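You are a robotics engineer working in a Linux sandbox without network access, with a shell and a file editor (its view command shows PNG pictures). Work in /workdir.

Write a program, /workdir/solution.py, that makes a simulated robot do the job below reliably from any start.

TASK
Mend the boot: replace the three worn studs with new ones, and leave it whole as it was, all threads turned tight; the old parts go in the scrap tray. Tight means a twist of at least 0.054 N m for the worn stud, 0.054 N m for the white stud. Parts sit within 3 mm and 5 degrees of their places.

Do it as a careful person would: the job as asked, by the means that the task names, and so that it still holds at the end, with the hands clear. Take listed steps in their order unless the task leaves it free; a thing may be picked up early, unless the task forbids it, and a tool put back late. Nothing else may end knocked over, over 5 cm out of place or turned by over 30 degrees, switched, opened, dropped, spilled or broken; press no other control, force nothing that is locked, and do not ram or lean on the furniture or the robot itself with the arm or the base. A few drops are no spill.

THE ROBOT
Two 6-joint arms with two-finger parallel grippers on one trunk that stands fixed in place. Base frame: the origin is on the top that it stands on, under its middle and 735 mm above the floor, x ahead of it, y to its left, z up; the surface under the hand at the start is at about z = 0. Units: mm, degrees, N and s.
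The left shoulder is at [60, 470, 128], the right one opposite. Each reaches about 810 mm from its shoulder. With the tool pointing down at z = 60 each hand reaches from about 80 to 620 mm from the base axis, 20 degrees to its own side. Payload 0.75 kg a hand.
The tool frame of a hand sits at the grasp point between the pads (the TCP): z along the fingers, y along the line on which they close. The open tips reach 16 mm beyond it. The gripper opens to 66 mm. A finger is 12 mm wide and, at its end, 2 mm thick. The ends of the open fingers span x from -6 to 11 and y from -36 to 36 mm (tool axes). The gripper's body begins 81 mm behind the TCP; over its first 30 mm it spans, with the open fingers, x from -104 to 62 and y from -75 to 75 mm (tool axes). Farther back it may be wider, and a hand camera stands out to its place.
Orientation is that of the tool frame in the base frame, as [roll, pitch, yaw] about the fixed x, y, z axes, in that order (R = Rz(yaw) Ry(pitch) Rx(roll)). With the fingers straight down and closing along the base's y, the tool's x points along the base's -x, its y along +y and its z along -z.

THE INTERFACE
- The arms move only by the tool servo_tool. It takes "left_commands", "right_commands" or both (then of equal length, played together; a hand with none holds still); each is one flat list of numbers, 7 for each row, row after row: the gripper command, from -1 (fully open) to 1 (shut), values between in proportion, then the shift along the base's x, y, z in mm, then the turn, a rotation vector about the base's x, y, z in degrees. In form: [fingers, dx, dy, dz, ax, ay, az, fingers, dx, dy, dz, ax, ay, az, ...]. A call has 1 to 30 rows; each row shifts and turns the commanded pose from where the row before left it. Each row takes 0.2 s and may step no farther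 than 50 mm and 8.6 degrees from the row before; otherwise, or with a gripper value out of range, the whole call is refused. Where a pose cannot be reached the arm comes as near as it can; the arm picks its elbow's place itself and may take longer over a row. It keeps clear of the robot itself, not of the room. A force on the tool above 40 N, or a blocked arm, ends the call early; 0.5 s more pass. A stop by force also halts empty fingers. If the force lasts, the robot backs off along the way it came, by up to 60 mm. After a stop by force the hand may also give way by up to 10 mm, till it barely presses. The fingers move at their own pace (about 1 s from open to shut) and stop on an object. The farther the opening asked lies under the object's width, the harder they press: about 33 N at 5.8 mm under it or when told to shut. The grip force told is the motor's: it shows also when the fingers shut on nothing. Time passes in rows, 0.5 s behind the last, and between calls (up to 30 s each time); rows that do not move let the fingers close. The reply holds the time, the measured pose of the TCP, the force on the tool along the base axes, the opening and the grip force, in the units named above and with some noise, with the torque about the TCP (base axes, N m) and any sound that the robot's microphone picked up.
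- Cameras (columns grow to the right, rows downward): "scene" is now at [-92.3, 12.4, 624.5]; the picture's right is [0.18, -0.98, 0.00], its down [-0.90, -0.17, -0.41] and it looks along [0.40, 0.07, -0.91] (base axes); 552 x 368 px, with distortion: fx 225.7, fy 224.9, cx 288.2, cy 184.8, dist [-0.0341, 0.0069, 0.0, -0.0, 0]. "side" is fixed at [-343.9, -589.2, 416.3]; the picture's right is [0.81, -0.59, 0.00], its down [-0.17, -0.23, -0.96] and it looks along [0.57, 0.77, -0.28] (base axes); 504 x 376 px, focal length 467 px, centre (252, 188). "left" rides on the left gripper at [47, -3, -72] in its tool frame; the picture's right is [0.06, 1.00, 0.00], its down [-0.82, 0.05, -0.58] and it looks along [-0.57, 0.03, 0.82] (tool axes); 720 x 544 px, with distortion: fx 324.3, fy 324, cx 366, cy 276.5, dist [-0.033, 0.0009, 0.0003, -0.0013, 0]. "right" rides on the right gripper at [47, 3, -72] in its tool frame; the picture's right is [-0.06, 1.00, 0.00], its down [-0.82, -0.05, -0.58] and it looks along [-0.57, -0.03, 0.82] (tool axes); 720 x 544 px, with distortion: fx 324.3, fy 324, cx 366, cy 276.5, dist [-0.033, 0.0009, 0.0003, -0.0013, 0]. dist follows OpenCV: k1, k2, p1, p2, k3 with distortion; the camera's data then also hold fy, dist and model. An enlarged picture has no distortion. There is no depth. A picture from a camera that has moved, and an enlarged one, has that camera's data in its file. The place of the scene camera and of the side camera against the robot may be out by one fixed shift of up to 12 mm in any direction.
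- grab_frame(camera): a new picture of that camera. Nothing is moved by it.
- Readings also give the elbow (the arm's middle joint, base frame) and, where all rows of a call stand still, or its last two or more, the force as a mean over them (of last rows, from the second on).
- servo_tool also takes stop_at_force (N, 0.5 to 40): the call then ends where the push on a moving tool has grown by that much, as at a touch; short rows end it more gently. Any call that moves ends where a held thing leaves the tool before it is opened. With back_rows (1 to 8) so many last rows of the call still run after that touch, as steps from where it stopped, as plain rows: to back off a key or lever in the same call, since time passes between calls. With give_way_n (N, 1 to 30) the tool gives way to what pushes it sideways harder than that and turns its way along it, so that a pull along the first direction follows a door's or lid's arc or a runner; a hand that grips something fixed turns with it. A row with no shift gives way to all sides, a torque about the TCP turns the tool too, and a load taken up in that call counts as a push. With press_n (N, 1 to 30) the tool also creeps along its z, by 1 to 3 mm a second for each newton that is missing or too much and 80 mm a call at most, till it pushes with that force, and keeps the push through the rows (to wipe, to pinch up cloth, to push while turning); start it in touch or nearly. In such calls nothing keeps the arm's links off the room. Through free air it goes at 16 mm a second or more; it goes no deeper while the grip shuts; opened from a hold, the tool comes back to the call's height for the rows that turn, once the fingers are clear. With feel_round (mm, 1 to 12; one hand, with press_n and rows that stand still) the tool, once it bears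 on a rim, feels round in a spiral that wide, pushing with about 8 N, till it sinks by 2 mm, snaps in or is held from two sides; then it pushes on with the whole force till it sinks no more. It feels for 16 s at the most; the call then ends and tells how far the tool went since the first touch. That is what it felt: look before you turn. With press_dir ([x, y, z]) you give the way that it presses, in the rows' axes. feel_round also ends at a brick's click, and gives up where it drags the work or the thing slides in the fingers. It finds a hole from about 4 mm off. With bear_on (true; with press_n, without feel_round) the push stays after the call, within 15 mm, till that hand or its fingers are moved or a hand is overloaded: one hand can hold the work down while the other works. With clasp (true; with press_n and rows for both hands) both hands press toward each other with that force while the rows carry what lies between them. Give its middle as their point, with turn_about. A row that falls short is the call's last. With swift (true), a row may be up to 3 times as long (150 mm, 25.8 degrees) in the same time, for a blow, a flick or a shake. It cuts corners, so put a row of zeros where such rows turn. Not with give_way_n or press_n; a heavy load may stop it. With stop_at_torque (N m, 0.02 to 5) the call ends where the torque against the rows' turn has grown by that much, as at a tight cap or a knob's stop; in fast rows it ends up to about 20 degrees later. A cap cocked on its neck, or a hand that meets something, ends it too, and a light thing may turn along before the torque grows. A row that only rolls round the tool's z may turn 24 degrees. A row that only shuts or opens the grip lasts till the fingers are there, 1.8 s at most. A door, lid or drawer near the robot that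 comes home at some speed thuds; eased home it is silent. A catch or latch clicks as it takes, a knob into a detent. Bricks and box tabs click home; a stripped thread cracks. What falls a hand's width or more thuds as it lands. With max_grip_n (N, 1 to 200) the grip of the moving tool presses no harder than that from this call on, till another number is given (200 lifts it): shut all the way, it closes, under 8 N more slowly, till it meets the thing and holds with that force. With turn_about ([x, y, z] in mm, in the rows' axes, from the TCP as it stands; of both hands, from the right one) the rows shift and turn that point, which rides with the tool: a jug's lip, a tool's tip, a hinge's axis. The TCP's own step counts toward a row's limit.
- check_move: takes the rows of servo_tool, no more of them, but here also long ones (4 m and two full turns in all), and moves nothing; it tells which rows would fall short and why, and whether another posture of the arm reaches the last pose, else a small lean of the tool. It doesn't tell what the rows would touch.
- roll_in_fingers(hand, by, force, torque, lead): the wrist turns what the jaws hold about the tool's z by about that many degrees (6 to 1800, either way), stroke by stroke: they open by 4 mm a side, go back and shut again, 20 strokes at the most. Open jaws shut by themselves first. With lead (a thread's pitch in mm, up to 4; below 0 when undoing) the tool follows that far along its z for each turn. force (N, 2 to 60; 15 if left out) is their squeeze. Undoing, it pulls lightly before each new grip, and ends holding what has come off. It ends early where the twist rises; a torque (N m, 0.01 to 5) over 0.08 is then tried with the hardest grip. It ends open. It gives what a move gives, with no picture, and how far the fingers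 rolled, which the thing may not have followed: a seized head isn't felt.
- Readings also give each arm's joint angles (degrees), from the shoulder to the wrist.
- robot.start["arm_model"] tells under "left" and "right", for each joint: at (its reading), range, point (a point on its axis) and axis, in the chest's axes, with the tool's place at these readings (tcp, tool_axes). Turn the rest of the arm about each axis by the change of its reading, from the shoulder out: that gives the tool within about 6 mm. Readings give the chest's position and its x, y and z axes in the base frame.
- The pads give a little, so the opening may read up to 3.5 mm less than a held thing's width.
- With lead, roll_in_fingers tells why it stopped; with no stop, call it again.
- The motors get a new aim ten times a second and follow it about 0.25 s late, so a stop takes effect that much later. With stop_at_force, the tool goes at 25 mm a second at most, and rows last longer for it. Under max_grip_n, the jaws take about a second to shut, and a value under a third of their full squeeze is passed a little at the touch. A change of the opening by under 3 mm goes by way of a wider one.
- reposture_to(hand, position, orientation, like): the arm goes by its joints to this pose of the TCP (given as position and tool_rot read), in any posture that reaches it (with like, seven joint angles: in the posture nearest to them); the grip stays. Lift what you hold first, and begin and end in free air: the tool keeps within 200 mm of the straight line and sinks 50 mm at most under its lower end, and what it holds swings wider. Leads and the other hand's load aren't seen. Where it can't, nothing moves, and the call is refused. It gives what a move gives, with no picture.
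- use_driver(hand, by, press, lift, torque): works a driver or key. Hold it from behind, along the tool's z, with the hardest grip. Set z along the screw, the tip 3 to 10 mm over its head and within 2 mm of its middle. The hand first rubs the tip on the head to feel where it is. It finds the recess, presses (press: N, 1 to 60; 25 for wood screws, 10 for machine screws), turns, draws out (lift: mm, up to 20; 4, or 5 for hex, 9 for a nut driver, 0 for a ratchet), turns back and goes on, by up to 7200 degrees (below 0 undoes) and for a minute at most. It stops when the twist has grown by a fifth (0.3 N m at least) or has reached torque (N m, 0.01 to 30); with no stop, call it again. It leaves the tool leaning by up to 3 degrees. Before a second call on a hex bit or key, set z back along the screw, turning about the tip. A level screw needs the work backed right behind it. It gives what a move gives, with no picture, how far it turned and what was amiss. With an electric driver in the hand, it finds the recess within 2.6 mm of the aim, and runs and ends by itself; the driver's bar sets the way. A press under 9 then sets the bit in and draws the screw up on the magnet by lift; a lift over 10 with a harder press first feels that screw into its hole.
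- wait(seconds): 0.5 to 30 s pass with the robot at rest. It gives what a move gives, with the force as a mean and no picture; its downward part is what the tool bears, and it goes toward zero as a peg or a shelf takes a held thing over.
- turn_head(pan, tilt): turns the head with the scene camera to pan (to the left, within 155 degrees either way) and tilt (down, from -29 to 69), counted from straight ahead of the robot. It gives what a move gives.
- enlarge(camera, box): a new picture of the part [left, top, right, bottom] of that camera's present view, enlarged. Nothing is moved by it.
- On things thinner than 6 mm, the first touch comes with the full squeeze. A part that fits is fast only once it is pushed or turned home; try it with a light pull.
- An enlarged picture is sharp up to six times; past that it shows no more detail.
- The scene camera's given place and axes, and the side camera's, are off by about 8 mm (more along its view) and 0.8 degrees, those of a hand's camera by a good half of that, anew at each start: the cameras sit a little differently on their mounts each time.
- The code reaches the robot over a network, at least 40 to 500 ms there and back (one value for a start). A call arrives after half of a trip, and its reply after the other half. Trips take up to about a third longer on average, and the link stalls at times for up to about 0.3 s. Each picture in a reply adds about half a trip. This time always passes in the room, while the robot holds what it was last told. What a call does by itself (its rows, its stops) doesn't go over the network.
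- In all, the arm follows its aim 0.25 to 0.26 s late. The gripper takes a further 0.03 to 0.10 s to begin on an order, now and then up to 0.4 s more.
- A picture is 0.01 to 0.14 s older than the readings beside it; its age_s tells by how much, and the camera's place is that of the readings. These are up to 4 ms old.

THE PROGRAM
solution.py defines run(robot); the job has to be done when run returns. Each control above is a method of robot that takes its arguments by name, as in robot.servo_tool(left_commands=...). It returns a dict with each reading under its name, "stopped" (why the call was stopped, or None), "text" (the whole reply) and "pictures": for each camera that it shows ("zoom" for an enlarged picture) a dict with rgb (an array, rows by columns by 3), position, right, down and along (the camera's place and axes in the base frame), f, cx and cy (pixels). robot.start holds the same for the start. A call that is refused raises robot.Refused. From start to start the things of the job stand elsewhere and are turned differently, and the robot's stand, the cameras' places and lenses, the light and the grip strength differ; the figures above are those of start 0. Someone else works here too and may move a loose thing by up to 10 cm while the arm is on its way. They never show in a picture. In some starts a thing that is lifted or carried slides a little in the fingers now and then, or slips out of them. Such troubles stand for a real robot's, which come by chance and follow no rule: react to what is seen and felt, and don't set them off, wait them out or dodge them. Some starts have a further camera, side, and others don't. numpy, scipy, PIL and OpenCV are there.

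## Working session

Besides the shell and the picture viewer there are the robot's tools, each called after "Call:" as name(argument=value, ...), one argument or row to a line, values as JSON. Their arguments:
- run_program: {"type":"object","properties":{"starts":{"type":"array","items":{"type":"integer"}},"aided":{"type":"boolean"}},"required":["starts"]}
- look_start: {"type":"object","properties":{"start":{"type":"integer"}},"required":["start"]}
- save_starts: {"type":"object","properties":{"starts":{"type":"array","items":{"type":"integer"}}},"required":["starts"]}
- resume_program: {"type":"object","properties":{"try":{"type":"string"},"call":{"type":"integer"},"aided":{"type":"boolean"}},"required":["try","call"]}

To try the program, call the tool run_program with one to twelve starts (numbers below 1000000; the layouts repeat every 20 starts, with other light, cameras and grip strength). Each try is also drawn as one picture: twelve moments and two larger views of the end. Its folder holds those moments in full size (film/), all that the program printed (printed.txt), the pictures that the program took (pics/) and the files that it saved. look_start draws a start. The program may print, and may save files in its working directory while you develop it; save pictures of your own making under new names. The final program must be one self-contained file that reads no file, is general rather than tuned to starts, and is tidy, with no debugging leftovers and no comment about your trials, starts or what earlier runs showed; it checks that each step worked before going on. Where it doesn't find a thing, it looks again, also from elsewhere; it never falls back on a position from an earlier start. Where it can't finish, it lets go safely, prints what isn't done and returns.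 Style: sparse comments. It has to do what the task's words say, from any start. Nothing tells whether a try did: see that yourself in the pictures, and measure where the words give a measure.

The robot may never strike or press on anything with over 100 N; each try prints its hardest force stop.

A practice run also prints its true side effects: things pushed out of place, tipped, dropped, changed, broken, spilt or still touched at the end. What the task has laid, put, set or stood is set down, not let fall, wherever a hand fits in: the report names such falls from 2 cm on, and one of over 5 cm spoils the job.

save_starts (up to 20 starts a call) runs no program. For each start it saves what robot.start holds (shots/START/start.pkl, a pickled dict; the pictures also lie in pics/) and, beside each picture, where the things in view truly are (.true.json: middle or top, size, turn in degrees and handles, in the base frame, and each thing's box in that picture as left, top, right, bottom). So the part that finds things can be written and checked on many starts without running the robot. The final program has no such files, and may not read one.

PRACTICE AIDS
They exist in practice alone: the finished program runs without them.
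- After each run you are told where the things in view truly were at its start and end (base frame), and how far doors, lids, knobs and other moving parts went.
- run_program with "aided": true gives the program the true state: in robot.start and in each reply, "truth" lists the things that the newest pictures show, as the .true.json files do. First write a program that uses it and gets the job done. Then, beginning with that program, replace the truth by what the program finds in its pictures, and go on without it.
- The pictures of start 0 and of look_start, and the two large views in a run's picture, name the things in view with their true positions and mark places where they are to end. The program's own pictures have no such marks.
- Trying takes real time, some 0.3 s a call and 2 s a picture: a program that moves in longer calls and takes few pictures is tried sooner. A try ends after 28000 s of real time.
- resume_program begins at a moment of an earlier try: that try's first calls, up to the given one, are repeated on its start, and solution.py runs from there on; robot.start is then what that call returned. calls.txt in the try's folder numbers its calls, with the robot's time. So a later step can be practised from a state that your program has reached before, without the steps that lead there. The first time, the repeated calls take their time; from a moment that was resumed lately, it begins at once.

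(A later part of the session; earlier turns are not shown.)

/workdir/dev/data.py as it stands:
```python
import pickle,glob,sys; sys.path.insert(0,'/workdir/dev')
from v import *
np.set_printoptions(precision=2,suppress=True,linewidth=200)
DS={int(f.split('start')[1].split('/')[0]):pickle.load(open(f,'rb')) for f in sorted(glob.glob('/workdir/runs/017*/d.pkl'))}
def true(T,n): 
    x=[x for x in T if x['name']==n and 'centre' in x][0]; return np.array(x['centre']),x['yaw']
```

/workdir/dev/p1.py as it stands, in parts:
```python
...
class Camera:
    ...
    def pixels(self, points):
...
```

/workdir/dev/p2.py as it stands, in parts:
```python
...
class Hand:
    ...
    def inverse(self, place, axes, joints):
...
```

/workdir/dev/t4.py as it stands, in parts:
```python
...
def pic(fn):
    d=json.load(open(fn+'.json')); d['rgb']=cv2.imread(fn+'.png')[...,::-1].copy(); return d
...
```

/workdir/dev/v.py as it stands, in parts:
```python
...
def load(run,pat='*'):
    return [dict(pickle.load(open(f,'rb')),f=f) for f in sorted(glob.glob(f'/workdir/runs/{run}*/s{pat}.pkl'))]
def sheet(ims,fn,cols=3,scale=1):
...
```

Call:
run_program(
  starts=[1,0],
  aided=true,
)

```text
start 1: the program ran to its end; ended at 968 s after 575 calls; force stops 0; side effects: none; picture: runs/021_start1/film.png
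truly, at the start (base frame, mm): white stud middle [197.0, -161.0, 31.0], turned -90.0 degrees; white stud middle [236.0, -48.0, 140.0], turned -90.0 degrees; white stud middle [178.0, 10.0, 140.0], turned -90.0 degrees; white stud middle [197.0, -208.0, 31.0], turned -90.0 degrees; white stud middle [197.0, -255.0, 31.0], turned -90.0 degrees; white stud middle [228.0, 140.0, 140.0], turned -90.0 degrees; worn stud middle [184.0, -48.0, 137.0], turned -90.0 degrees; worn stud middle [236.0, 10.0, 137.0], turned -90.0 degrees; worn stud middle [185.0, 140.0, 137.0], turned -90.0 degrees; scrap tray top [207.0, 287.0, 12.0], turned -87.0 degrees; boot stand middle [207.0, 42.0, 71.0], turned -90.0 degrees; stud block middle [197.0, -208.0, 16.0], turned -90.0 degrees; stud leaflet middle [483.0, 66.0, 133.0], turned -80.0 degrees; red work board middle [207.0, 42.0, 4.0], turned -90.0 degrees; scrap tray middle [207.0, 287.0, 19.0], turned -87.0 degrees
truly, at the end (base frame, mm): white stud middle [236.0, 9.0, 140.0], turned -115.0 degrees; white stud middle [236.0, -49.0, 140.0], turned -90.0 degrees; white stud middle [178.0, 9.0, 140.0], turned -90.0 degrees; white stud middle [184.0, -49.0, 140.0], turned 127.0 degrees; white stud middle [185.0, 139.0, 140.0], turned 109.0 degrees; white stud middle [228.0, 139.0, 140.0], turned -90.0 degrees; worn stud middle [198.0, 323.0, 20.0], turned 118.0 degrees; worn stud middle [205.0, 269.0, 21.0], turned -155.0 degrees; worn stud middle [206.0, 294.0, 21.0], turned 103.0 degrees; scrap tray top [207.0, 287.0, 12.0], turned -87.0 degrees; scrap tray middle [207.0, 287.0, 19.0], turned -87.0 degrees; stud block middle [197.0, -208.0, 16.0], turned -90.0 degrees; boot stand middle [207.0, 41.0, 71.0], turned -90.0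 degrees
 0.12 -0.19 -0.94  0.32 -0.33  0.06]
closed 15.4 19.0 [ 0.42  0.71 -1.24  0.61 -0.35  0.06] -18.74 3.19 [('white', [236.0, 9.0, 143.0], -49.0, 0)]
stroke -300 15.4 -0.01 [ 0.21 -1.14 19.84] 884.2 [('white', [236.0, 9.0, 142.0], 11.0, 0)]
   settled 1 [-0.29 -0.69  0.66  0.88 -0.68  0.2 ]
look right boot [-0.13  0.29 -0.4  -0.04  0.06  0.07] 0.73 -> [-0.55  1.44  2.44] [2.76 4.11 1.62]
      pic 73
   settled 3 [-0.26  0.32 -1.14  0.34 -0.19 -0.26]
closed 15.4 19.8 [ 0.44  0.32 -1.84  0.48 -0.2  -0.26] -19.0 2.35 [('white', [236.0, 9.0, 142.0], 11.0, 0)]
stroke -300 15.4 0.01 [-0.12 -0.75 20.44] 900.9 [('white', [236.0, 9.0, 142.0], 71.0, 0)]
   settled 2 [-0.36  0.02 -1.44  0.93  0.18  0.2 ]
look right boot [ 0.01 -0.34 -0.24 -0.11 -0.01  0.09] 0.75 -> [-0.54  1.1   2.21] [2.65 4.1  1.7 ]
      pic 74
   settled 5 [ 0.03  0.17  0.39  0.72 -0.2  -0.39]
closed 15.4 20.3 [-0.17  0.07  0.29  0.66 -0.12 -0.39] -18.85 1.52 [('white', [236.0, 9.0, 142.0], 71.0, 0)]
stroke -300 15.4 -0.04 [-0.31 -0.39 18.41] 921.9 [('white', [236.0, 9.0, 141.0], 131.0, 0)]
   snug 153.1 0.0 15.4 [('white', [236.0, 9.0, 141.0], 129.0, 0)]
   snug 155.5 0.03 15.4 [('white', [236.0, 9.0, 141.0], 127.0, 0)]
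   snug 157.2 -0.0 15.4 [('white', [236.0, 9.0, 141.0], 125.0, 0)]
   settled 3 [ 0.6   0.61 -0.51  0.81 -0.15  0.04]
look right boot [-0.16  0.09  0.36  0.17  0.15 -0.1 ] 0.72 -> [-0.7   1.19  2.57] [2.83 4.25 1.6 ]
      pic 75
   settled 9 [ 0.16  0.12 -1.07  0.63 -0.29 -0.16]
closed 15.4 18.9 [-0.04  0.22 -1.17  0.66 -0.15 -0.06] -24.65 0.68 [('white', [236.0, 9.0, 141.0], 126.0, 0)]
   STOP stopped in row 15 (right hand): the torque grew by the amount asked; the commanded pose is now the measured one
stroke -244 15.4 0.02 [-4.37  1.29 20.07] 956.2 [('white', [236.0, 9.0, 140.0], -115.0, 0)]
   snug 103.2 0.16 15.4 [('white', [236.0, 9.0, 140.0], -115.0, 0)]
checkpoint 17 time 958.9

== step None [('new', True), ('new', True), ('new', True), ('new', True), ('new', True), ('new', True)]
look right boot [ 1.22 -0.16 -0.45 -0.21 -0.42  1.25] 0.95 -> [0.52 1.03 2.12] [2.56 3.86 2.86]
      pic 76
   colour [-23. -90.] new [0.81 0.81 0.82] [0.76 0.78 0.76] 0.99
   colour [ 29. -90.] new [0.74 0.75 0.74] [0.32 0.34 0.34] 0.98
   colour [-29. -32.] new [0.73 0.75 0.74] [0.91 0.93 0.97] 0.99
   colour [ 29. -32.] new [0.74 0.76 0.76] [0.58 0.6  0.61] 0.91
   colour [-21.5  98. ] new [0.75 0.77 0.77] [0.8  0.83 0.86] 1.03
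   colour [21.5 98. ] new [0.8  0.82 0.82] [0.85 0.88 0.91] 1.12

start 0: the program crashed; ended at 290 s after 170 calls; force stops 0; side effects: worn stud0 is still touched; picture: runs/021_start0/film.png
truly, at the start (base frame, mm): white stud middle [147.0, -161.0, 31.0], turned -90.0 degrees; white stud middle [186.0, -48.0, 140.0], turned -90.0 degrees; white stud middle [128.0, 10.0, 140.0], turned -90.0 degrees; white stud middle [147.0, -208.0, 31.0], turned -90.0 degrees; white stud middle [147.0, -255.0, 31.0], turned -90.0 degrees; white stud middle [178.0, 140.0, 140.0], turned -90.0 degrees; worn stud middle [134.0, -48.0, 137.0], turned -90.0 degrees; worn stud middle [186.0, 10.0, 137.0], turned -90.0 degrees; worn stud middle [135.0, 140.0, 137.0], turned -90.0 degrees; scrap tray top [157.0, 287.0, 12.0], turned -87.0 degrees; boot stand middle [157.0, 42.0, 71.0], turned -90.0 degrees; stud leaflet middle [419.0, -56.0, 133.0], turned -99.0 degrees; stud block middle [147.0, -208.0, 16.0], turned -90.0 degrees; red work board middle [157.0, 42.0, 4.0], turned -90.0 degrees; scrap tray middle [157.0, 287.0, 19.0], turned -87.0 degrees
truly, at the end (base frame, mm): white stud middle [147.0, -161.0, 31.0], turned -90.0 degrees; white stud middle [186.0, -48.0, 140.0], turned -90.0 degrees; white stud middle [128.0, 10.0, 140.0], turned -90.0 degrees; white stud middle [147.0, -208.0, 31.0], turned -90.0 degrees; white stud middle [147.0, -255.0, 31.0], turned -90.0 degrees; white stud middle [178.0, 140.0, 140.0], turned -90.0 degrees; worn stud middle [155.0, 315.0, 194.0], turned 93.0 degrees; worn stud middle [159.0, 268.0, 21.0], turned -153.0 degrees; worn stud middle [135.0, 140.0, 137.0], turned -90.0 degrees; scrap tray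 top [157.0, 287.0, 12.0], turned -87.0 degrees; scrap tray middle [157.0, 287.0, 19.0], turned -87.0 degrees; boot stand middle [157.0, 42.0, 71.0], turned -90.0 degrees; red work board middle [157.0, 42.0, 4.0], turned -90.0 degrees; stud block middle [147.0, -208.0, 16.0], turned -90.0 degrees; stud leaflet middle [419.0, -56.0, 133.0], turned -99.0 degrees
 [ 0.11 -0.26 -0.36]
      pic 19
   settled 0 [ 0.05  0.3  -0.51 -0.71  0.05 -0.09]
closed 15.4 21.0 [-0.35  0.3  -0.91 -0.61  0.25 -0.09] 7.64 3.19 [('worn ', [134.0, -48.0, 141.0], -22.0, 0)]
stroke 300 15.4 -0.02 [-0.56 -0.1  20.61] 257.0 [('worn ', [134.0, -48.0, 141.0], -82.0, 1)]
   push 8.0 0.1 15.4
   settled 2 [ 0.05  0.5  -1.21  0.21  0.01  0.  ]
look left boot [ 0.28 -0.44 -0.07  0.06 -0.02 -0.05] 0.77 -> [-9.33 -0.21  2.25] [ 0.17 -0.29 -0.41]
      pic 20
   settled 3 [-0.03  0.54  0.35 -0.29 -0.06  0.05]
closed 15.4 19.4 [-0.03  0.14  1.55 -0.49  0.04  0.05] 7.64 4.02 [('worn ', [134.0, -48.0, 141.0], -82.0, 0)]
stroke 300 15.4 0.02 [ 0.03  0.16 18.35] 276.7 [('worn ', [134.0, -48.0, 142.0], -143.0, 2)]
   push 8.0 10.4 15.4
   push 8.0 7.2 15.4
      HELD 281.1 w 15.4 slide,tilt (np.float64(-0.3), 4) [128.27 -41.71 193.15]
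checkpoint 3 time 281.1

== step ('left', 'worn') [(None, False), ('new', True), ('new', True), (None, False), ('worn', True), ('new', True)]
   load (np.float64(0.0), 0) [ 0.58 -0.05 -0.56  0.16  0.39 -0.12] 0.86 [-0.15  0.05 14.28] 0.0
tray 0.64 149.0 300.0 6.0
scrap [146.58 321.98  39.28] 44.02 [  0.     0.   -57.42]
      HELD 288.7 w 15.4 slide,tilt (np.float64(-0.6), 0) [148.37 320.09 203.85]
   STOP stopped in row 7 (left hand): the arm was blocked (upper arm on something outside); the commanded pose is now the measured one
Traceback (most recent call last):
  File "/workdir/dev/p3.py", line 408, in run
    while repair.advance():
          ~~~~~~~~~~~~~~^^
  File "/workdir/dev/p3.py", line 388, in advance
    self.scrap(carrier)
    ~~~~~~~~~~^^^^^^^^^
  File "/workdir/dev/p3.py", line 367, in scrap
    self.fly(hand, place + UP * 25, axes)
    ~~~~~~~~^^^^^^^^^^^^^^^^^^^^^^^^^^^^^
  File "/workdir/dev/p3.py", line 46, in fly
    hand.travel(np.r_[place[:2], max(place[2], SAFE_HEIGHT)], axes)
    ~~~~~~~~~~~^^^^^^^^^^^^^^^^^^^^^^^^^^^^^^^^^^^^^^^^^^^^^^^^^^^^
  File "/workdir/dev/p2.py", line 239, in travel
    self.move(path)
    ~~~~~~~~~^^^^^^
  File "/workdir/dev/p2.py", line 221, in move
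    raise Trouble(f"the {self.side} arm was {stopped}")
p1.Trouble: the left arm was stopped in row 7 (left hand): the arm was blocked (upper arm on something outside); the commanded pose is now the measured one
```

View /workdir/runs/021_start0/film.png

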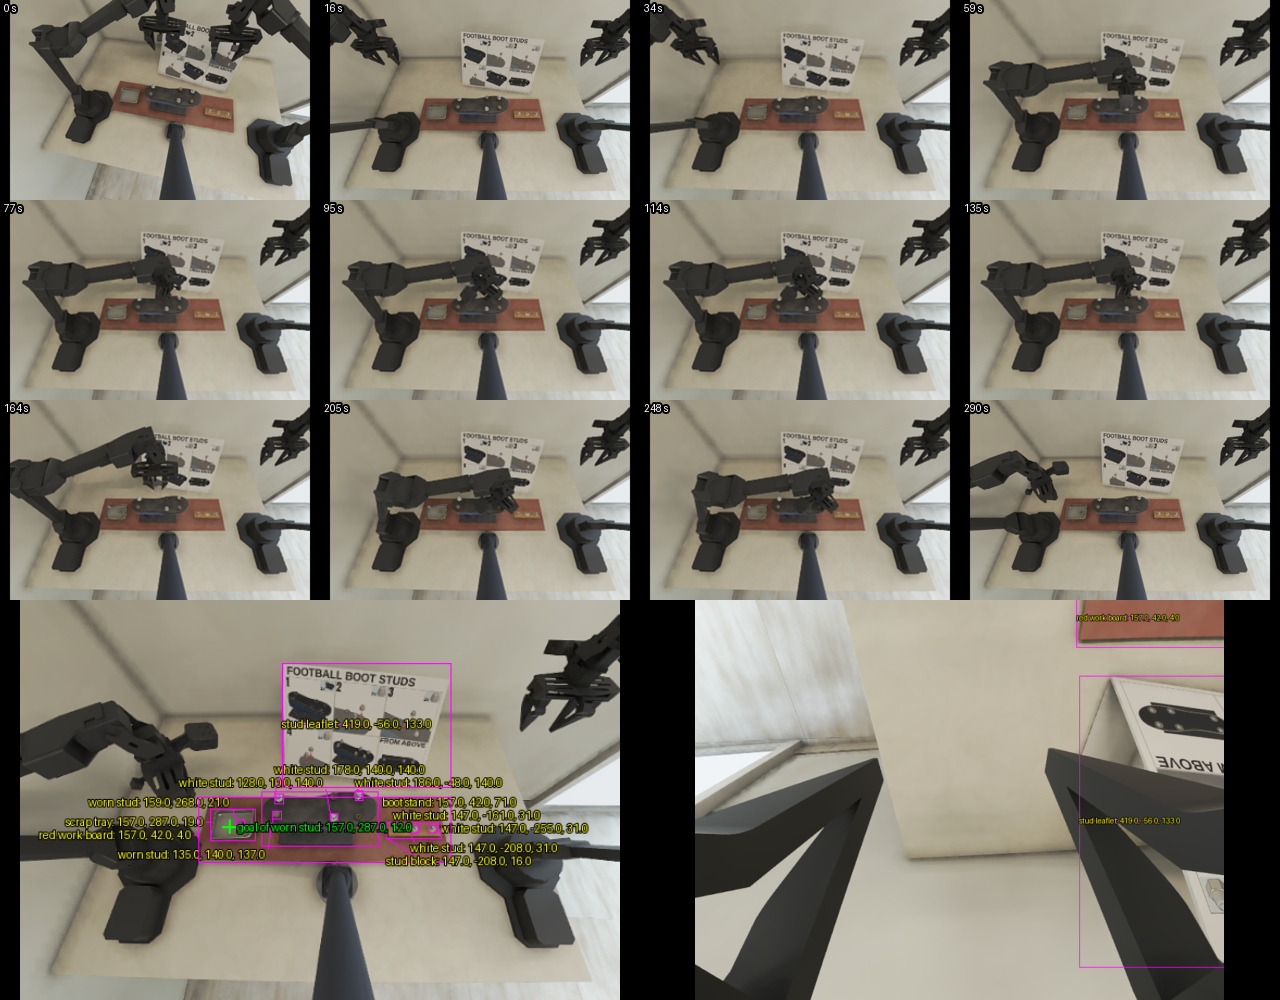

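```bash
cd /workdir; grep -v "colour\|pic \|settled\|look " runs/021_start1/printed.txt | cut -c1-170 | sed -n '/checkpoint 6/,$p' | head -120; grep "scrap\|HELD" runs/021_start0/printed.txt
```

```text
checkpoint 6 time 406.6

== step None [(None, False), ('new', True), ('new', True), (None, False), (None, False), ('new', True)]
fetch [  0.  -47.1   0. ] 57.0 0 74.58
closed 15.4 18.1 [-1.06  0.5  -0.85 -0.16  0.31 -0.06] 1.0 0.0 [('white', [198.0, -255.0, 31.0], -89.0, 0)]
   push 8.0 10.8 15.4
      HELD 442.1 w 15.4 slide,tilt (np.float64(-0.1), 1) [ 208.95 -263.32   70.25]
checkpoint 7 time 442.1

== step ('right', 'new') [(None, False), ('new', True), ('new', True), (None, False), (None, False), ('new', True)]
   load (np.float64(-0.75), 0) [ 0.12  0.04 -0.15 -0.14  1.33  0.36] 0.61 [ 0.44 -0.04 17.24] 1.0
      HELD 451.6 w 15.4 slide,tilt (np.float64(2.9), 0) [241.47   9.65 210.22]
   load (np.float64(1.5), 0) [-0.    0.03 -0.3   0.05  0.38  0.35] 0.83 [ 0.64 -0.03 19.64] 0.1
   load (np.float64(2.25), 0) [0.12 0.06 0.13 0.07 0.29 0.07] 0.82 [ 0.53 -0.06 19.96] 0.0
   load (np.float64(2.25), 0) [ 0.18  0.03 -0.09  0.16  0.04 -0.1 ] 0.8 [ 0.49 -0.03 20.18] -0.2
   push -8.4 -3.1 15.4
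pressed [-0.34  0.43 -0.34  0.03 -0.4   0.06] [('white', [236.0, 10.0, 145.0], -19.0, 0)]
stroke -210 15.4 0.05 [-0.05  0.36 24.42] 476.5 [('white', [236.0, 10.0, 144.0], 132.0, 0)]
   push 8.0 -0.1 15.4
      HELD 479.7 w 29.4 slide,tilt (np.float64(3.2), 0) [241.92  11.56 158.52]
checkpoint 8 time 479.7

== step None [(None, False), ('new', True), ('new', True), ('new', False), (None, False), ('new', True)]
closed 15.4 19.2 [-0.05  0.   -0.24 -0.19  0.18  0.08] -19.18 4.02 [('white', [236.0, 10.0, 144.0], 131.0, 0)]
stroke 283 15.4 0.01 [-0.33  0.46 20.94] 514.7 [('white', [236.0, 10.0, 145.0], 55.0, 0)]
   push 8.0 7.0 15.4
   push 8.0 6.3 15.4
      HELD 519.3 w 15.4 slide,tilt (np.float64(0.5), 2) [241.24  12.36 190.54]
checkpoint 9 time 519.3

== step ('left', 'new') [(None, False), ('new', True), ('new', True), (None, False), (None, False), ('new', True)]
   load (np.float64(0.0), 0) [-0.43  0.02  0.38  0.04 -0.29  0.21] 0.75 [ 0.88 -0.02 15.14] -0.2
   load (np.float64(0.0), 0) [-0.2  -0.05 -0.13  0.04 -0.58  0.5 ] 0.61 [ 0.67  0.05 15.65] -0.5
   load (np.float64(0.0), 0) [-0.86 -0.02  1.55 -0.06  0.56  0.07] 0.8 [ 1.27  0.02 13.99] 0.7
   push -9.4 -3.9 15.4
pressed [ 0.52  0.04 -0.54 -1.    0.09 -0.  ] [('white', [185.0, 140.0, 145.0], -35.0, 0)]
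stroke -210 15.4 0.02 [ 0.6  -0.39 18.41] 545.3 [('white', [185.0, 140.0, 144.0], 115.0, 0)]
   push 8.0 0.0 15.4
      HELD 548.6 w 29.4 slide,tilt (np.float64(-0.4), 0) [192.07 140.6  152.61]
checkpoint 10 time 548.6

== step None [(None, False), ('new', True), ('new', True), (None, False), ('new', False), ('new', True)]
closed 15.4 19.0 [-0.09  0.08  0.23 -0.3   0.01  0.51] 24.88 4.02 [('white', [185.0, 140.0, 144.0], 115.0, 0)]
stroke -299 15.4 0.01 [ 0.14  0.42 18.57] 564.6 [('white', [185.0, 140.0, 143.0], 176.0, 0)]
closed 15.4 20.4 [ 0.42  0.79  0.18 -0.54  0.85  1.3 ] 25.56 3.19 [('white', [185.0, 140.0, 143.0], 177.0, 0)]
stroke -298 15.4 -0.03 [ 0.12  0.   18.72] 577.0 [('white', [185.0, 140.0, 142.0], -123.0, 0)]
closed 15.4 20.6 [-0.    0.69 -0.01 -0.54  0.69  1.25] 26.1 2.36 [('white', [185.0, 140.0, 142.0], -122.0, 0)]
stroke -299 15.4 -0.01 [ 0.34  0.11 18.81] 588.4 [('white', [185.0, 140.0, 142.0], -63.0, 0)]
closed 15.4 20.3 [ 0.15  0.64  0.35 -0.29  0.11  0.13] 25.68 1.53 [('white', [185.0, 140.0, 142.0], -62.0, 0)]
stroke -300 15.4 0.02 [ 0.29  0.16 18.55] 602.7 [('white', [185.0, 140.0, 141.0], -3.0, 0)]
   snug -150.9 0.05 15.4 [('white', [185.0, 140.0, 141.0], -5.0, 0)]
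   snug -152.9 -0.0 15.4 [('white', [185.0, 140.0, 141.0], -7.0, 0)]
   snug -154.8 0.07 15.4 [('white', [185.0, 140.0, 141.0], -9.0, 0)]
closed 15.4 20.7 [ 0.06  0.63  0.48 -0.38  0.61  0.62] 19.34 0.7 [('white', [185.0, 140.0, 141.0], -9.0, 0)]
   STOP stopped in row 14 (left hand): the torque grew by the amount asked; the commanded pose is now the measured one
stroke -245 15.4 -0.01 [ 5.83  2.27 18.32] 620.9 [('white', [185.0, 140.0, 140.0], 110.0, 0)]
   snug -102.3 0.18 15.4 [('white', [185.0, 140.0, 140.0], 109.0, 0)]
checkpoint 11 time 623.5

== step None [(None, False), ('new', True), ('new', True), (None, False), ('new', True), ('new', True)]
fetch [0. 0. 0.] 60.0 0 26.47
closed 15.4 20.5 [ 0.49  0.09 -0.77  0.76 -0.29  0.35] 0.0 0.0 [('white', [197.0, -208.0, 31.0], -90.0, 0)]
   push 8.0 12.9 15.4
      HELD 656.0 w 15.4 slide,tilt (np.float64(-0.6), 1) [ 207.01 -213.71   72.67]
checkpoint 12 time 656.0

== step ('right', 'new') [(None, False), ('new', True), ('new', True), (None, False), ('new', True), ('new', True)]
   load (np.float64(0.75), 0) [ 0.08  0.11  0.09 -0.06 -0.49  0.17] 0.63 [-0.14 -0.11 18.43] 0.3
   load (np.float64(0.0), 0) [-0.25  0.14  0.14 -0.06  0.05  0.19] 0.79 [ 0.17 -0.14 17.63] 0.9
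   load (np.float64(0.0), 0) [-0.3   0.13  0.21 -0.04  0.02  0.02] 0.76 [ 0.22 -0.13 17.57] 0.8
   load (np.float64(0.0), 0) [-0.69  0.09  1.18 -0.04  0.72  0.33] 0.63 [ 0.57 -0.09 16.6 ] 1.5
   push -9.0 -3.8 15.4
pressed [-0.37  0.17 -0.2   0.04  0.32  0.01] [('white', [184.0, -48.0, 145.0], -17.0, 0)]
stroke -209 15.4 0.01 [-0.59  1.11 20.48] 684.8 [('white', [184.0, -48.0, 144.0], 134.0, 0)]
   push 8.0 -0.2 15.4
      HELD 688.1 w 29.4 slide,tilt (np.float64(-1.2), 0) [189.58 -46.4  154.08]
checkpoint 13 time 688.1

== step None [('new', False), ('new', True), ('new', True), (None, False), ('new', True), ('new', True)]
closed 15.4 18.6 [-0.18  0.59 -0.42  0.04 -0.31 -0.02] -16.2 3.77 [('white', [184.0, -48.0, 144.0], 134.0, 0)]
stroke -301 15.4 0.01 [ 0.22 -1.23 19.02] 700.6 [('white', [184.0, -48.0, 143.0], -166.0, 0)]
closed 15.4 18.6 [-0.34  0.11  0.05 -0.79 -0.35  1.05] -16.71 2.93 [('white', [184.0, -48.0, 143.0], -166.0, 0)]
stroke -299 15.4 0.0 [-0.03 -0.65 18.95] 712.9 [('white', [184.0, -48.0, 142.0], -105.0, 0)]
closed 15.4 17.8 [ 0.08 -0.24 -0.1  -0.66  0.38 -0.17] -14.32 2.1 [('white', [184.0, -48.0, 142.0], -105.0, 0)]
stroke -302 15.4 0.03 [-0.33 -0.52 18.5 ] 732.0 [('white', [184.0, -49.0, 142.0], -47.0, 0)]
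closed 15.4 20.4 [ 0.26  0.51  0.1  -0.57  0.27 -0.22] -16.7 1.26 [('white', [184.0, -49.0, 142.0], -47.0, 0)]
stroke -300 15.4 0.02 [-0.22 -1.25 18.6 ] 747.9 [('white', [184.0, -49.0, 141.0], 13.0, 0)]
   snug 155.2 -0.0 15.4 [('white', [184.0, -49.0, 141.0], 11.0, 0)]
   snug 157.3 0.01 15.4 [('white', [184.0, -49.0, 141.0], 9.0, 0)]
   snug 159.2 0.03 15.4 [('white', [184.0, -49.0, 141.0], 7.0, 0)]
closed 15.4 19.1 [ 0.06  0.22 -0.2  -0.6   0.62 -0.13] -22.73 0.43 [('white', [184.0, -49.0, 141.0], 8.0, 0)]
   STOP stopped in row 13 (right hand): the torque grew by the amount asked; the commanded pose is now the measured one
stroke -237 15.4 -0.03 [-0.45 -0.63 19.2 ] 771.7 [('white', [184.0, -49.0, 140.0], 132.0, 0)]
   snug 96.8 0.12 15.4 [('white', [184.0, -49.0, 140.0], 131.0, 0)]
   snug 99.3 0.1 15.4 [('white', [184.0, -49.0, 140.0], 128.0, 0)]
   snug 100.8 0.13 15.4 [('white', [184.0, -49.0, 140.0], 127.0, 0)]
checkpoint 14 time 777.6

== step None [('new', True), ('new', True), ('new', True), (None, False), ('new', True), ('new', True)]
fetch [ 0.  47.1  0. ] -60.0 0 20.71
closed 15.4 20.3 [-0.32 -0.58  0.6   0.51  0.22  0.45] 0.0 0.0 [('white', [197.0, -161.0, 31.0], -90.0, 0)]
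   push 8.0 9.3 15.4
      HELD 807.8 w 15.4 slide,tilt (np.float64(-0.7), 0) [ 207.52 -166.9    65.2 ]
checkpoint 15 time 807.8

== step ('right', 'new') [('new', True), ('new', True), ('new', True), (None, False), ('new', True), ('new', True)]
   load (np.float64(0.0), 0) [ 0.1   0.14  0.07  0.24 -0.16 -0.25] 0.74 [ 0.22 -0.14 16.34] -0.7
   load (np.float64(-0.75), 0) [-0.27  0.08  0.16  0.13  0.37  0.14] 0.83 [ 0.55 -0.08 15.5 ] -0.2
   load (np.float64(0.0), 0) [0.03 0.11 0.24 0.17 0.   0.01] 0.77 [ 0.28 -0.11 16.16] -0.6
      HELD 825.4 w 15.4 slide,tilt (np.float64(1.2), 1) [241.47  11.   158.06]
   load (np.float64(0.0), 0) [-0.04  0.09  0.32  0.2  -0.06  0.18] 0.77 [ 0.36 -0.09 16.08] -0.6
   push -9.3 -4.1 15.4
pressed [ 0.3   0.07 -0.24  0.3  -0.17  0.11] [('white', [236.0, 9.0, 145.0], 100.0, 0)]
stroke -210 15.4 0.02 [-0.58  0.41 20.43] 847.1 [('white', [236.0, 9.0, 144.0], -109.0, 0)]
   push 8.0 -0.2 15.4
      HELD 850.4 w 29.4 slide,tilt (np.float64(0.5), 0) [241.28  11.4  154.43]
checkpoint 16 time 850.4

== step None [('new', True), ('new', True), ('new', True), ('new', False), ('new', True), ('new', True)]
closed 15.4 17.7 [ 0.06  0.06 -0.55  0.56 -0.82  0.55] -19.08 4.02 [('white', [236.0, 9.0, 144.0], -109.0, 0)]
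      HELD 139.9 w 15.4 slide,tilt (np.float64(-0.4), 3) [179.46  18.11 186.1 ]
scrap [153.02 274.71  39.93] 34.89 [ 0.    0.   57.04]
      HELD 156.8 w 25.3 slide,tilt (np.float64(-0.1), 0) [153.46 274.01  32.4 ]
      HELD 281.1 w 15.4 slide,tilt (np.float64(-0.3), 4) [128.27 -41.71 193.15]
scrap [146.58 321.98  39.28] 44.02 [  0.     0.   -57.42]
      HELD 288.7 w 15.4 slide,tilt (np.float64(-0.6), 0) [148.37 320.09 203.85]
    self.scrap(carrier)
  File "/workdir/dev/p3.py", line 367, in scrap
```

```bash
cd /workdir; ls shots | tr '\n' ' '; ls shots/0/pics; tail -5 runs/021_start0/calls.txt; cd dev; python - <<'E'
from t4 import *
ims=[]
for k in range(20):
    fs=glob.glob(f'/workdir/shots/{k}/pics/*scene.png')
    if fs:
        im=cv2.imread(fs[0])[...,::-1].copy(); cv2.putText(im,str(k),(5,30),0,1,(255,0,0),2); ims.append(im)
sheet(ims,'a.png',4,0.7)
E
```

```text
0 1 10 11 12 13 14 15 16 17 18 19 2 3 4 5 6 7 8 9 000_left.json
000_left.png
000_left.true.json
000_right.json
000_right.png
000_right.true.json
000_scene.json
000_scene.png
000_scene.true.json
000_side.json
000_side.png
000_side.true.json
166 281.1 s servo_tool
167 285.1 s servo_tool
168 285.2 s grab_frame
169 288.7 s servo_tool
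170 289.6 s reposture_to
```

View /workdir/pics/a.png

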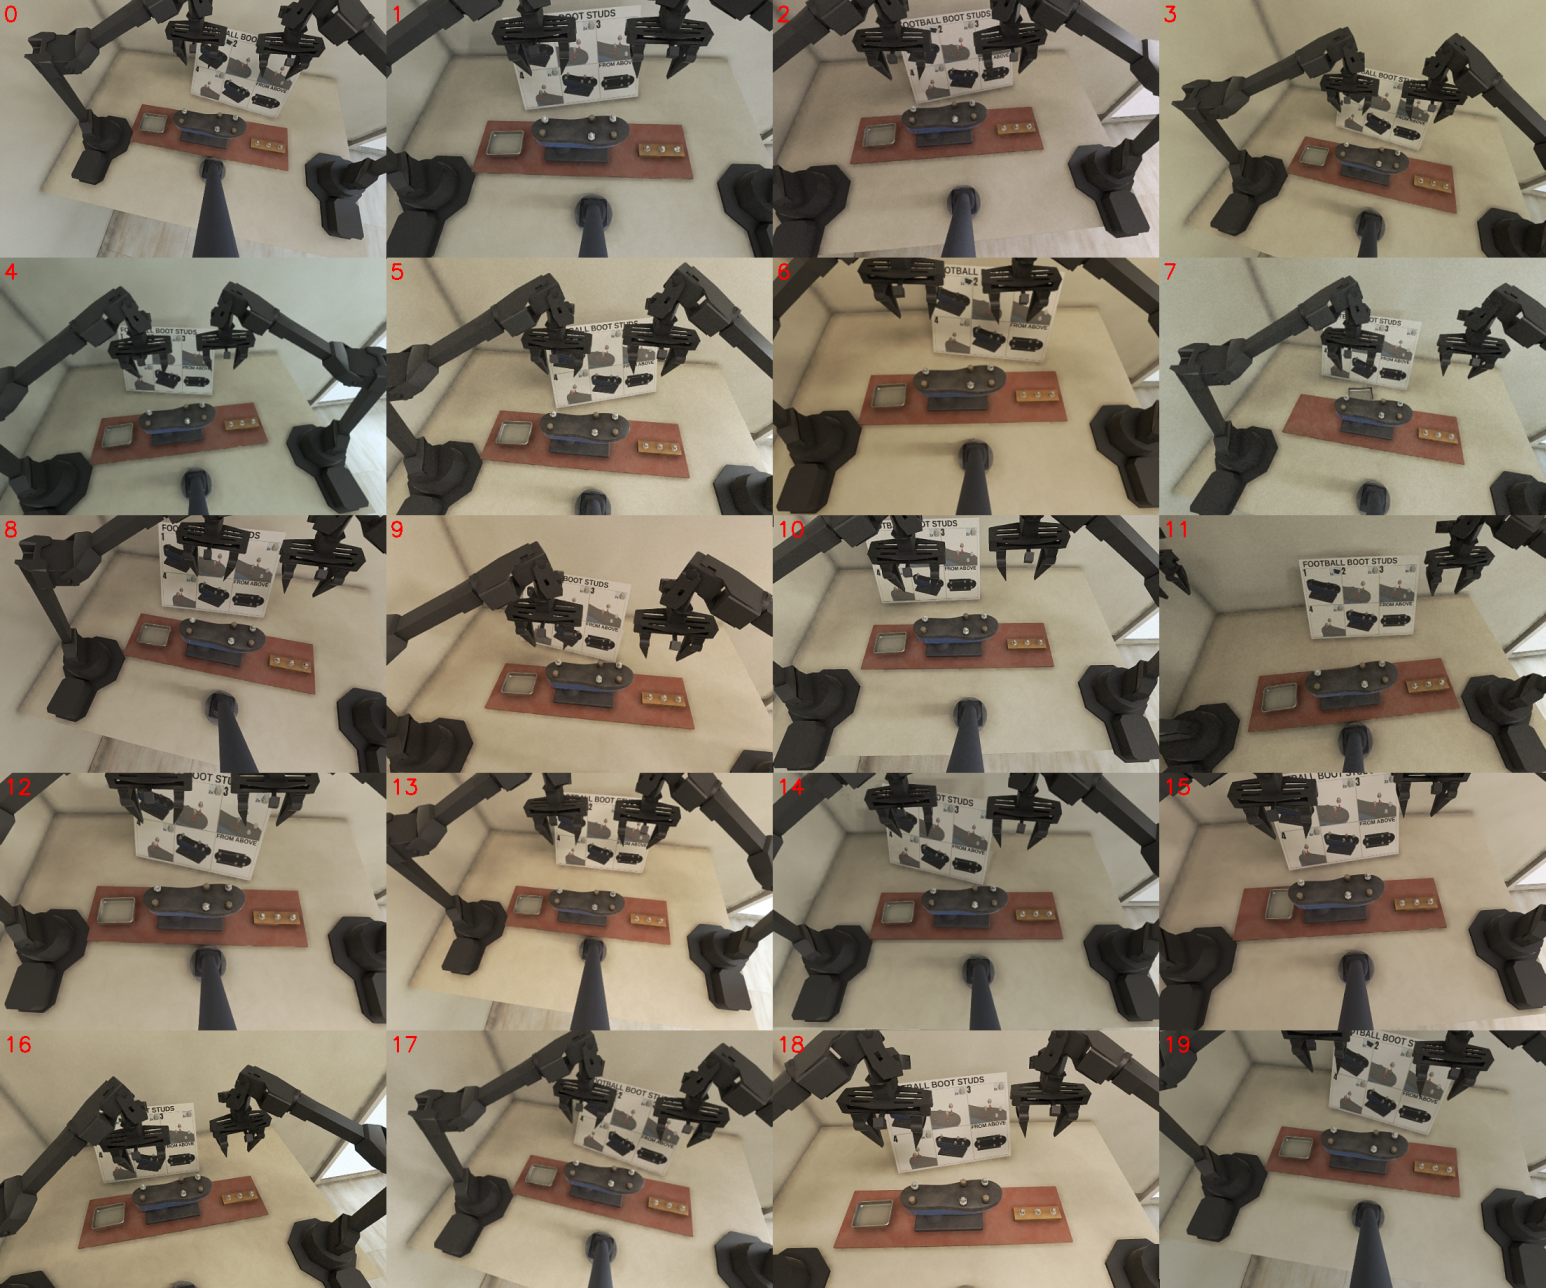

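```bash
cd /workdir/dev; python - <<'E'
from t4 import *
ims=[]
for k in (0,11,16,9):
    c=Camera(pic(f'/workdir/shots/{k}/pics/000_scene'))
    X,Y=np.meshgrid(np.arange(850,-300,-3.),np.arange(850,-850,-3.),indexing='ij')
    px=c.pixels(np.dstack([X,Y,0*X])).astype(np.float32)
    im=cv2.remap(c.picture['rgb'],px[...,0],px[...,1],1)
    for y in(500,600,700): cv2.line(im,((850-y)//3,0),((850-y)//3,400),(255,0,0),1)
    for x in(500,600,700): cv2.line(im,(0,(850-x)//3),(600,(850-x)//3),(0,0,255),1)
    ims.append(im)
sheet(ims,'a.png',2,1.3)
rep=pickle.load(open('/workdir/runs/021_start0/ck03.pkl','rb')); H=rep.hands[0]
print(H.points,H.home)
for p in((157,320,204),(168,297,240),(162,275,205),(162,275,40),(155,322,40),(157,298,40),(300,440,260),(300,440,205)):
    q=H.inverse(np.array(p,float),DOWN,H.home.copy()); print(p,q, 300*np.sin(np.radians(-q[1]))*np.sin(np.radians(q[0])))
E
```

```text
[[ 60.1 469.9  80.1]
 [ 60.1 469.9 128.1]
 [127.5 352.6 402.4]
 [222.2 187.8 464.9]
 [269.6 105.5 496.1]
 [268.8 106.9 391.3]] [ 60.11  15.03  56.78  -0.01 109.08  59.83]
(157, 320, 204) [ 57.1  -34.62 125.58   0.04  89.07  57.06] 143.09895118612906
(168, 297, 240) [ 58.01 -29.4  115.37   0.04  94.06  57.98] 124.9285788393937
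(162, 275, 205) [ 62.38 -26.29 119.85   0.04  86.46  62.34] 117.71383450583312
(162, 275, 40) [ 62.38 -12.89 143.18   0.05  49.73  62.31] 59.31224192519472
(155, 322, 40) [ 57.29 -22.06 151.03   0.05  51.06  57.22] 94.81852816989768
(157, 298, 40) [ 60.57 -17.4  147.27   0.05  50.14  60.5 ] 78.12409031057483
(300, 440, 260) [  7.11 -21.88 105.93   0.01  95.99   7.07] 13.839882379245221
(300, 440, 205) [  7.11 -22.01 116.55   0.01  85.5    7.07] 13.918122401679454
```

View /workdir/pics/a.png

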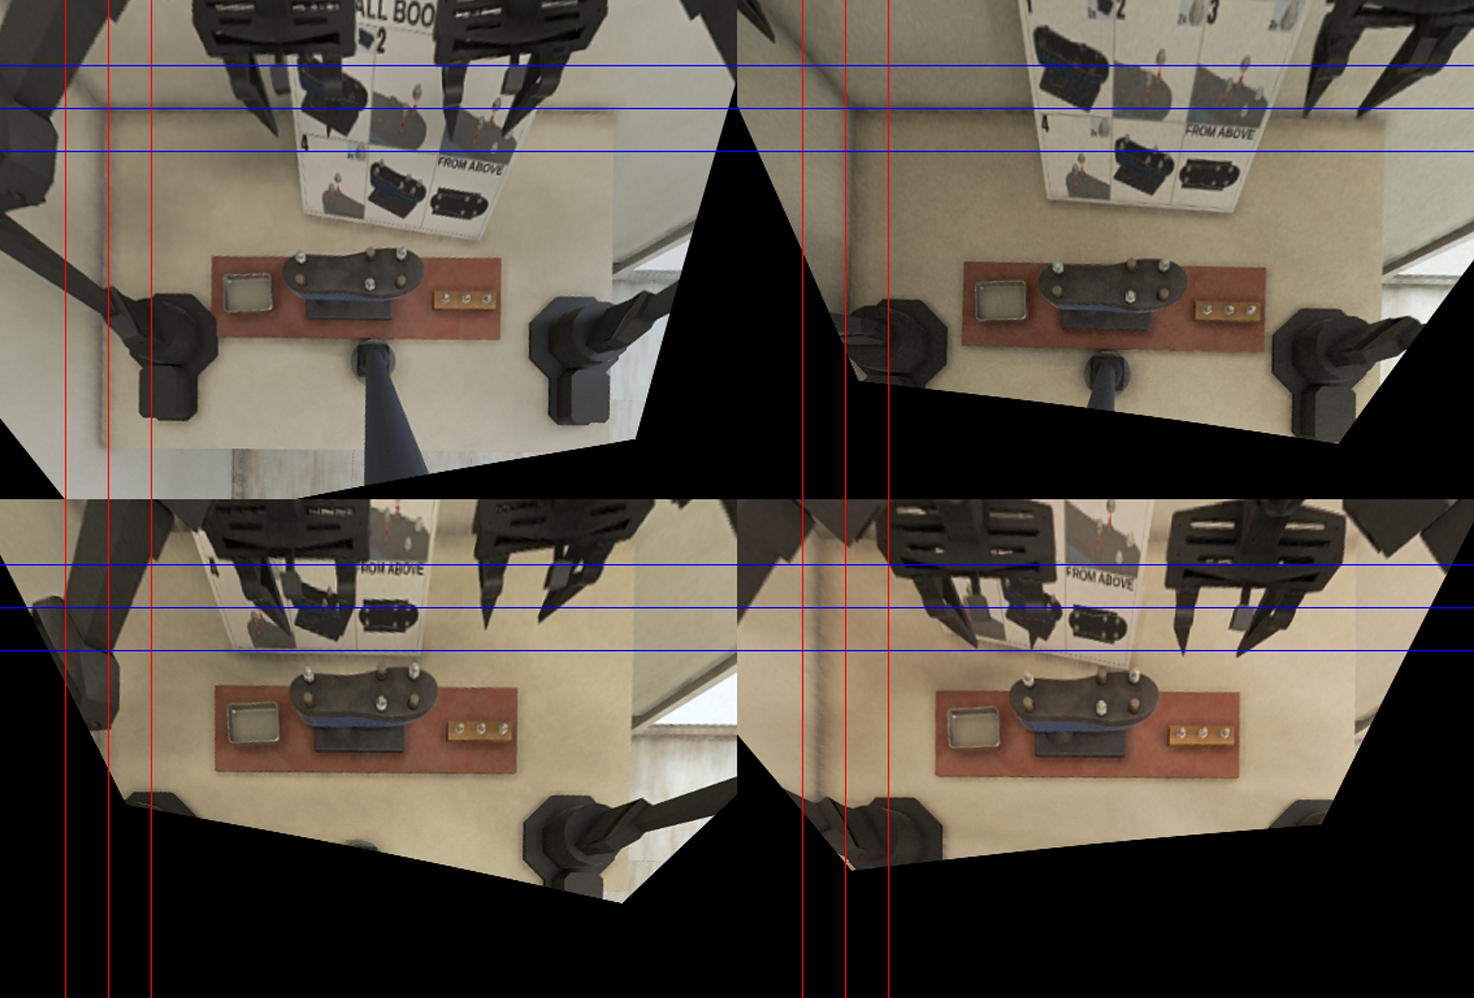

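```bash
cd /workdir; ls -l --time-style=full-iso runs/021_start1/{v001.jpg,v076.jpg,film.png} runs/021_start0/{v001.jpg,v020.jpg,film.png} runs/019_start1/{v001.jpg,v037.jpg}; nproc; grep -c settled runs/021_start1/printed.txt; grep settled runs/021_start1/printed.txt | awk '{print $2}' | sort -n | uniq -c | tr '\n' ';'
```

```text
-rw-r--r-- 1 agent agent   53749 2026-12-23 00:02:05.374618238 +0000 runs/019_start1/v001.jpg
-rw-r--r-- 1 agent agent   59609 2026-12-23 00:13:03.678019150 +0000 runs/019_start1/v037.jpg
-rw-r--r-- 1 agent agent 1204134 1970-01-01 00:00:00.000000000 +0000 runs/021_start0/film.png
-rw-r--r-- 1 agent agent   58709 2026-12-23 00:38:58.053874582 +0000 runs/021_start0/v001.jpg
-rw-r--r-- 1 agent agent   55120 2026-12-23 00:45:14.903231880 +0000 runs/021_start0/v020.jpg
-rw-r--r-- 1 agent agent 1243697 1970-01-01 00:00:00.000000000 +0000 runs/021_start1/film.png
-rw-r--r-- 1 agent agent   54672 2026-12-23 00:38:56.575632881 +0000 runs/021_start1/v001.jpg
-rw-r--r-- 1 agent agent   63017 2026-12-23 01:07:31.906617759 +0000 runs/021_start1/v076.jpg
2
96
     25 0;     26 1;     16 2;     14 3;      6 4;      3 5;      2 6;      2 8;      1 9;      1 11;
```

```bash
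cd /workdir; ls -l --time-style=full-iso runs/017*/d.pkl runs/017*/printed.txt| cut -c24-; tail -qn1 runs/017*/calls.txt; for i in $(seq 1 76); do f=runs/021_start1/v$(printf %03d $i).jpg; echo -n "$(stat -c %y $f | cut -c15-19) "; done; echo; grep grab_frame runs/021_start1/calls.txt | awk '{printf "%s ", $2}'
```

```text
t 13549967 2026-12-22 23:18:21.896411469 +0000 runs/017_start0/d.pkl
t      306 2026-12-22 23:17:57.552410579 +0000 runs/017_start0/printed.txt
t 13549967 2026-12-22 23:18:52.144412574 +0000 runs/017_start15/d.pkl
t      303 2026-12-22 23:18:29.016411729 +0000 runs/017_start15/printed.txt
t 13549967 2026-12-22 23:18:45.040412315 +0000 runs/017_start16/d.pkl
t      321 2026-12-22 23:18:23.576411530 +0000 runs/017_start16/printed.txt
t 13549967 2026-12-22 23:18:14.576411201 +0000 runs/017_start22/d.pkl
t      303 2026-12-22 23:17:50.312410314 +0000 runs/017_start22/printed.txt
t 13549967 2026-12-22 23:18:50.476412513 +0000 runs/017_start31/d.pkl
t      306 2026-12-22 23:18:25.044411584 +0000 runs/017_start31/printed.txt
t 13549967 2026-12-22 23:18:19.076411366 +0000 runs/017_start43/d.pkl
t      321 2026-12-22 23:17:54.812410479 +0000 runs/017_start43/printed.txt
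t 13549967 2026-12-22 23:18:31.124411806 +0000 runs/017_start7/d.pkl
t      303 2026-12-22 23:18:02.344410754 +0000 runs/017_start7/printed.txt
t 13549967 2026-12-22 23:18:50.152412501 +0000 runs/017_start9/d.pkl
t      318 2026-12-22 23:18:27.520411674 +0000 runs/017_start9/printed.txt
39 48.5 s grab_frame
39 50.2 s grab_frame
39 43.6 s grab_frame
39 44.3 s grab_frame
39 47.7 s grab_frame
39 47.3 s grab_frame
39 59.1 s grab_frame
39 47.8 s grab_frame
38:56 39:05 39:17 39:27 39:31 39:35 39:55 40:17 40:38 41:00 41:24 42:21 42:28 42:34 42:39 43:09 43:35 44:04 44:28 44:52 45:43 45:51 46:00 46:06 46:24 46:42 46:59 47:20 47:42 48:47 48:57 49:03 49:12 49:35 49:45 49:56 50:06 50:58 51:06 51:13 51:22 51:53 51:59 52:05 52:51 53:12 53:32 53:49 54:19 54:50 54:58 55:03 55:09 55:33 55:47 55:54 56:07 56:49 57:22 57:52 58:39 59:52 00:50 01:05 01:13 01:19 02:01 02:15 02:33 02:42 04:04 04:32 05:07 05:42 06:39 07:31 
5.4 12.5 15.5 22.8 28.5 37.8 44.8 47.6 49.8 61.6 75.3 87.7 101.2 113.2 128.3 147.8 153.7 158.0 161.5 183.5 201.6 221.2 239.2 255.1 269.0 287.6 293.5 300.6 305.9 318.1 330.3 341.1 356.3 369.7 387.2 415.7 423.2 427.6 435.7 448.1 453.2 458.6 463.4 491.7 497.3 501.7 506.9 523.7 526.3 529.6 555.2 570.4 582.9 594.1 613.6 635.8 643.0 645.9 649.6 661.9 667.3 669.7 674.9 693.4 707.7 718.5 737.6 764.3 784.6 792.1 795.1 797.3 813.0 818.2 823.6 826.9 858.7 872.8 891.4 909.4 937.0 962.8 
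```

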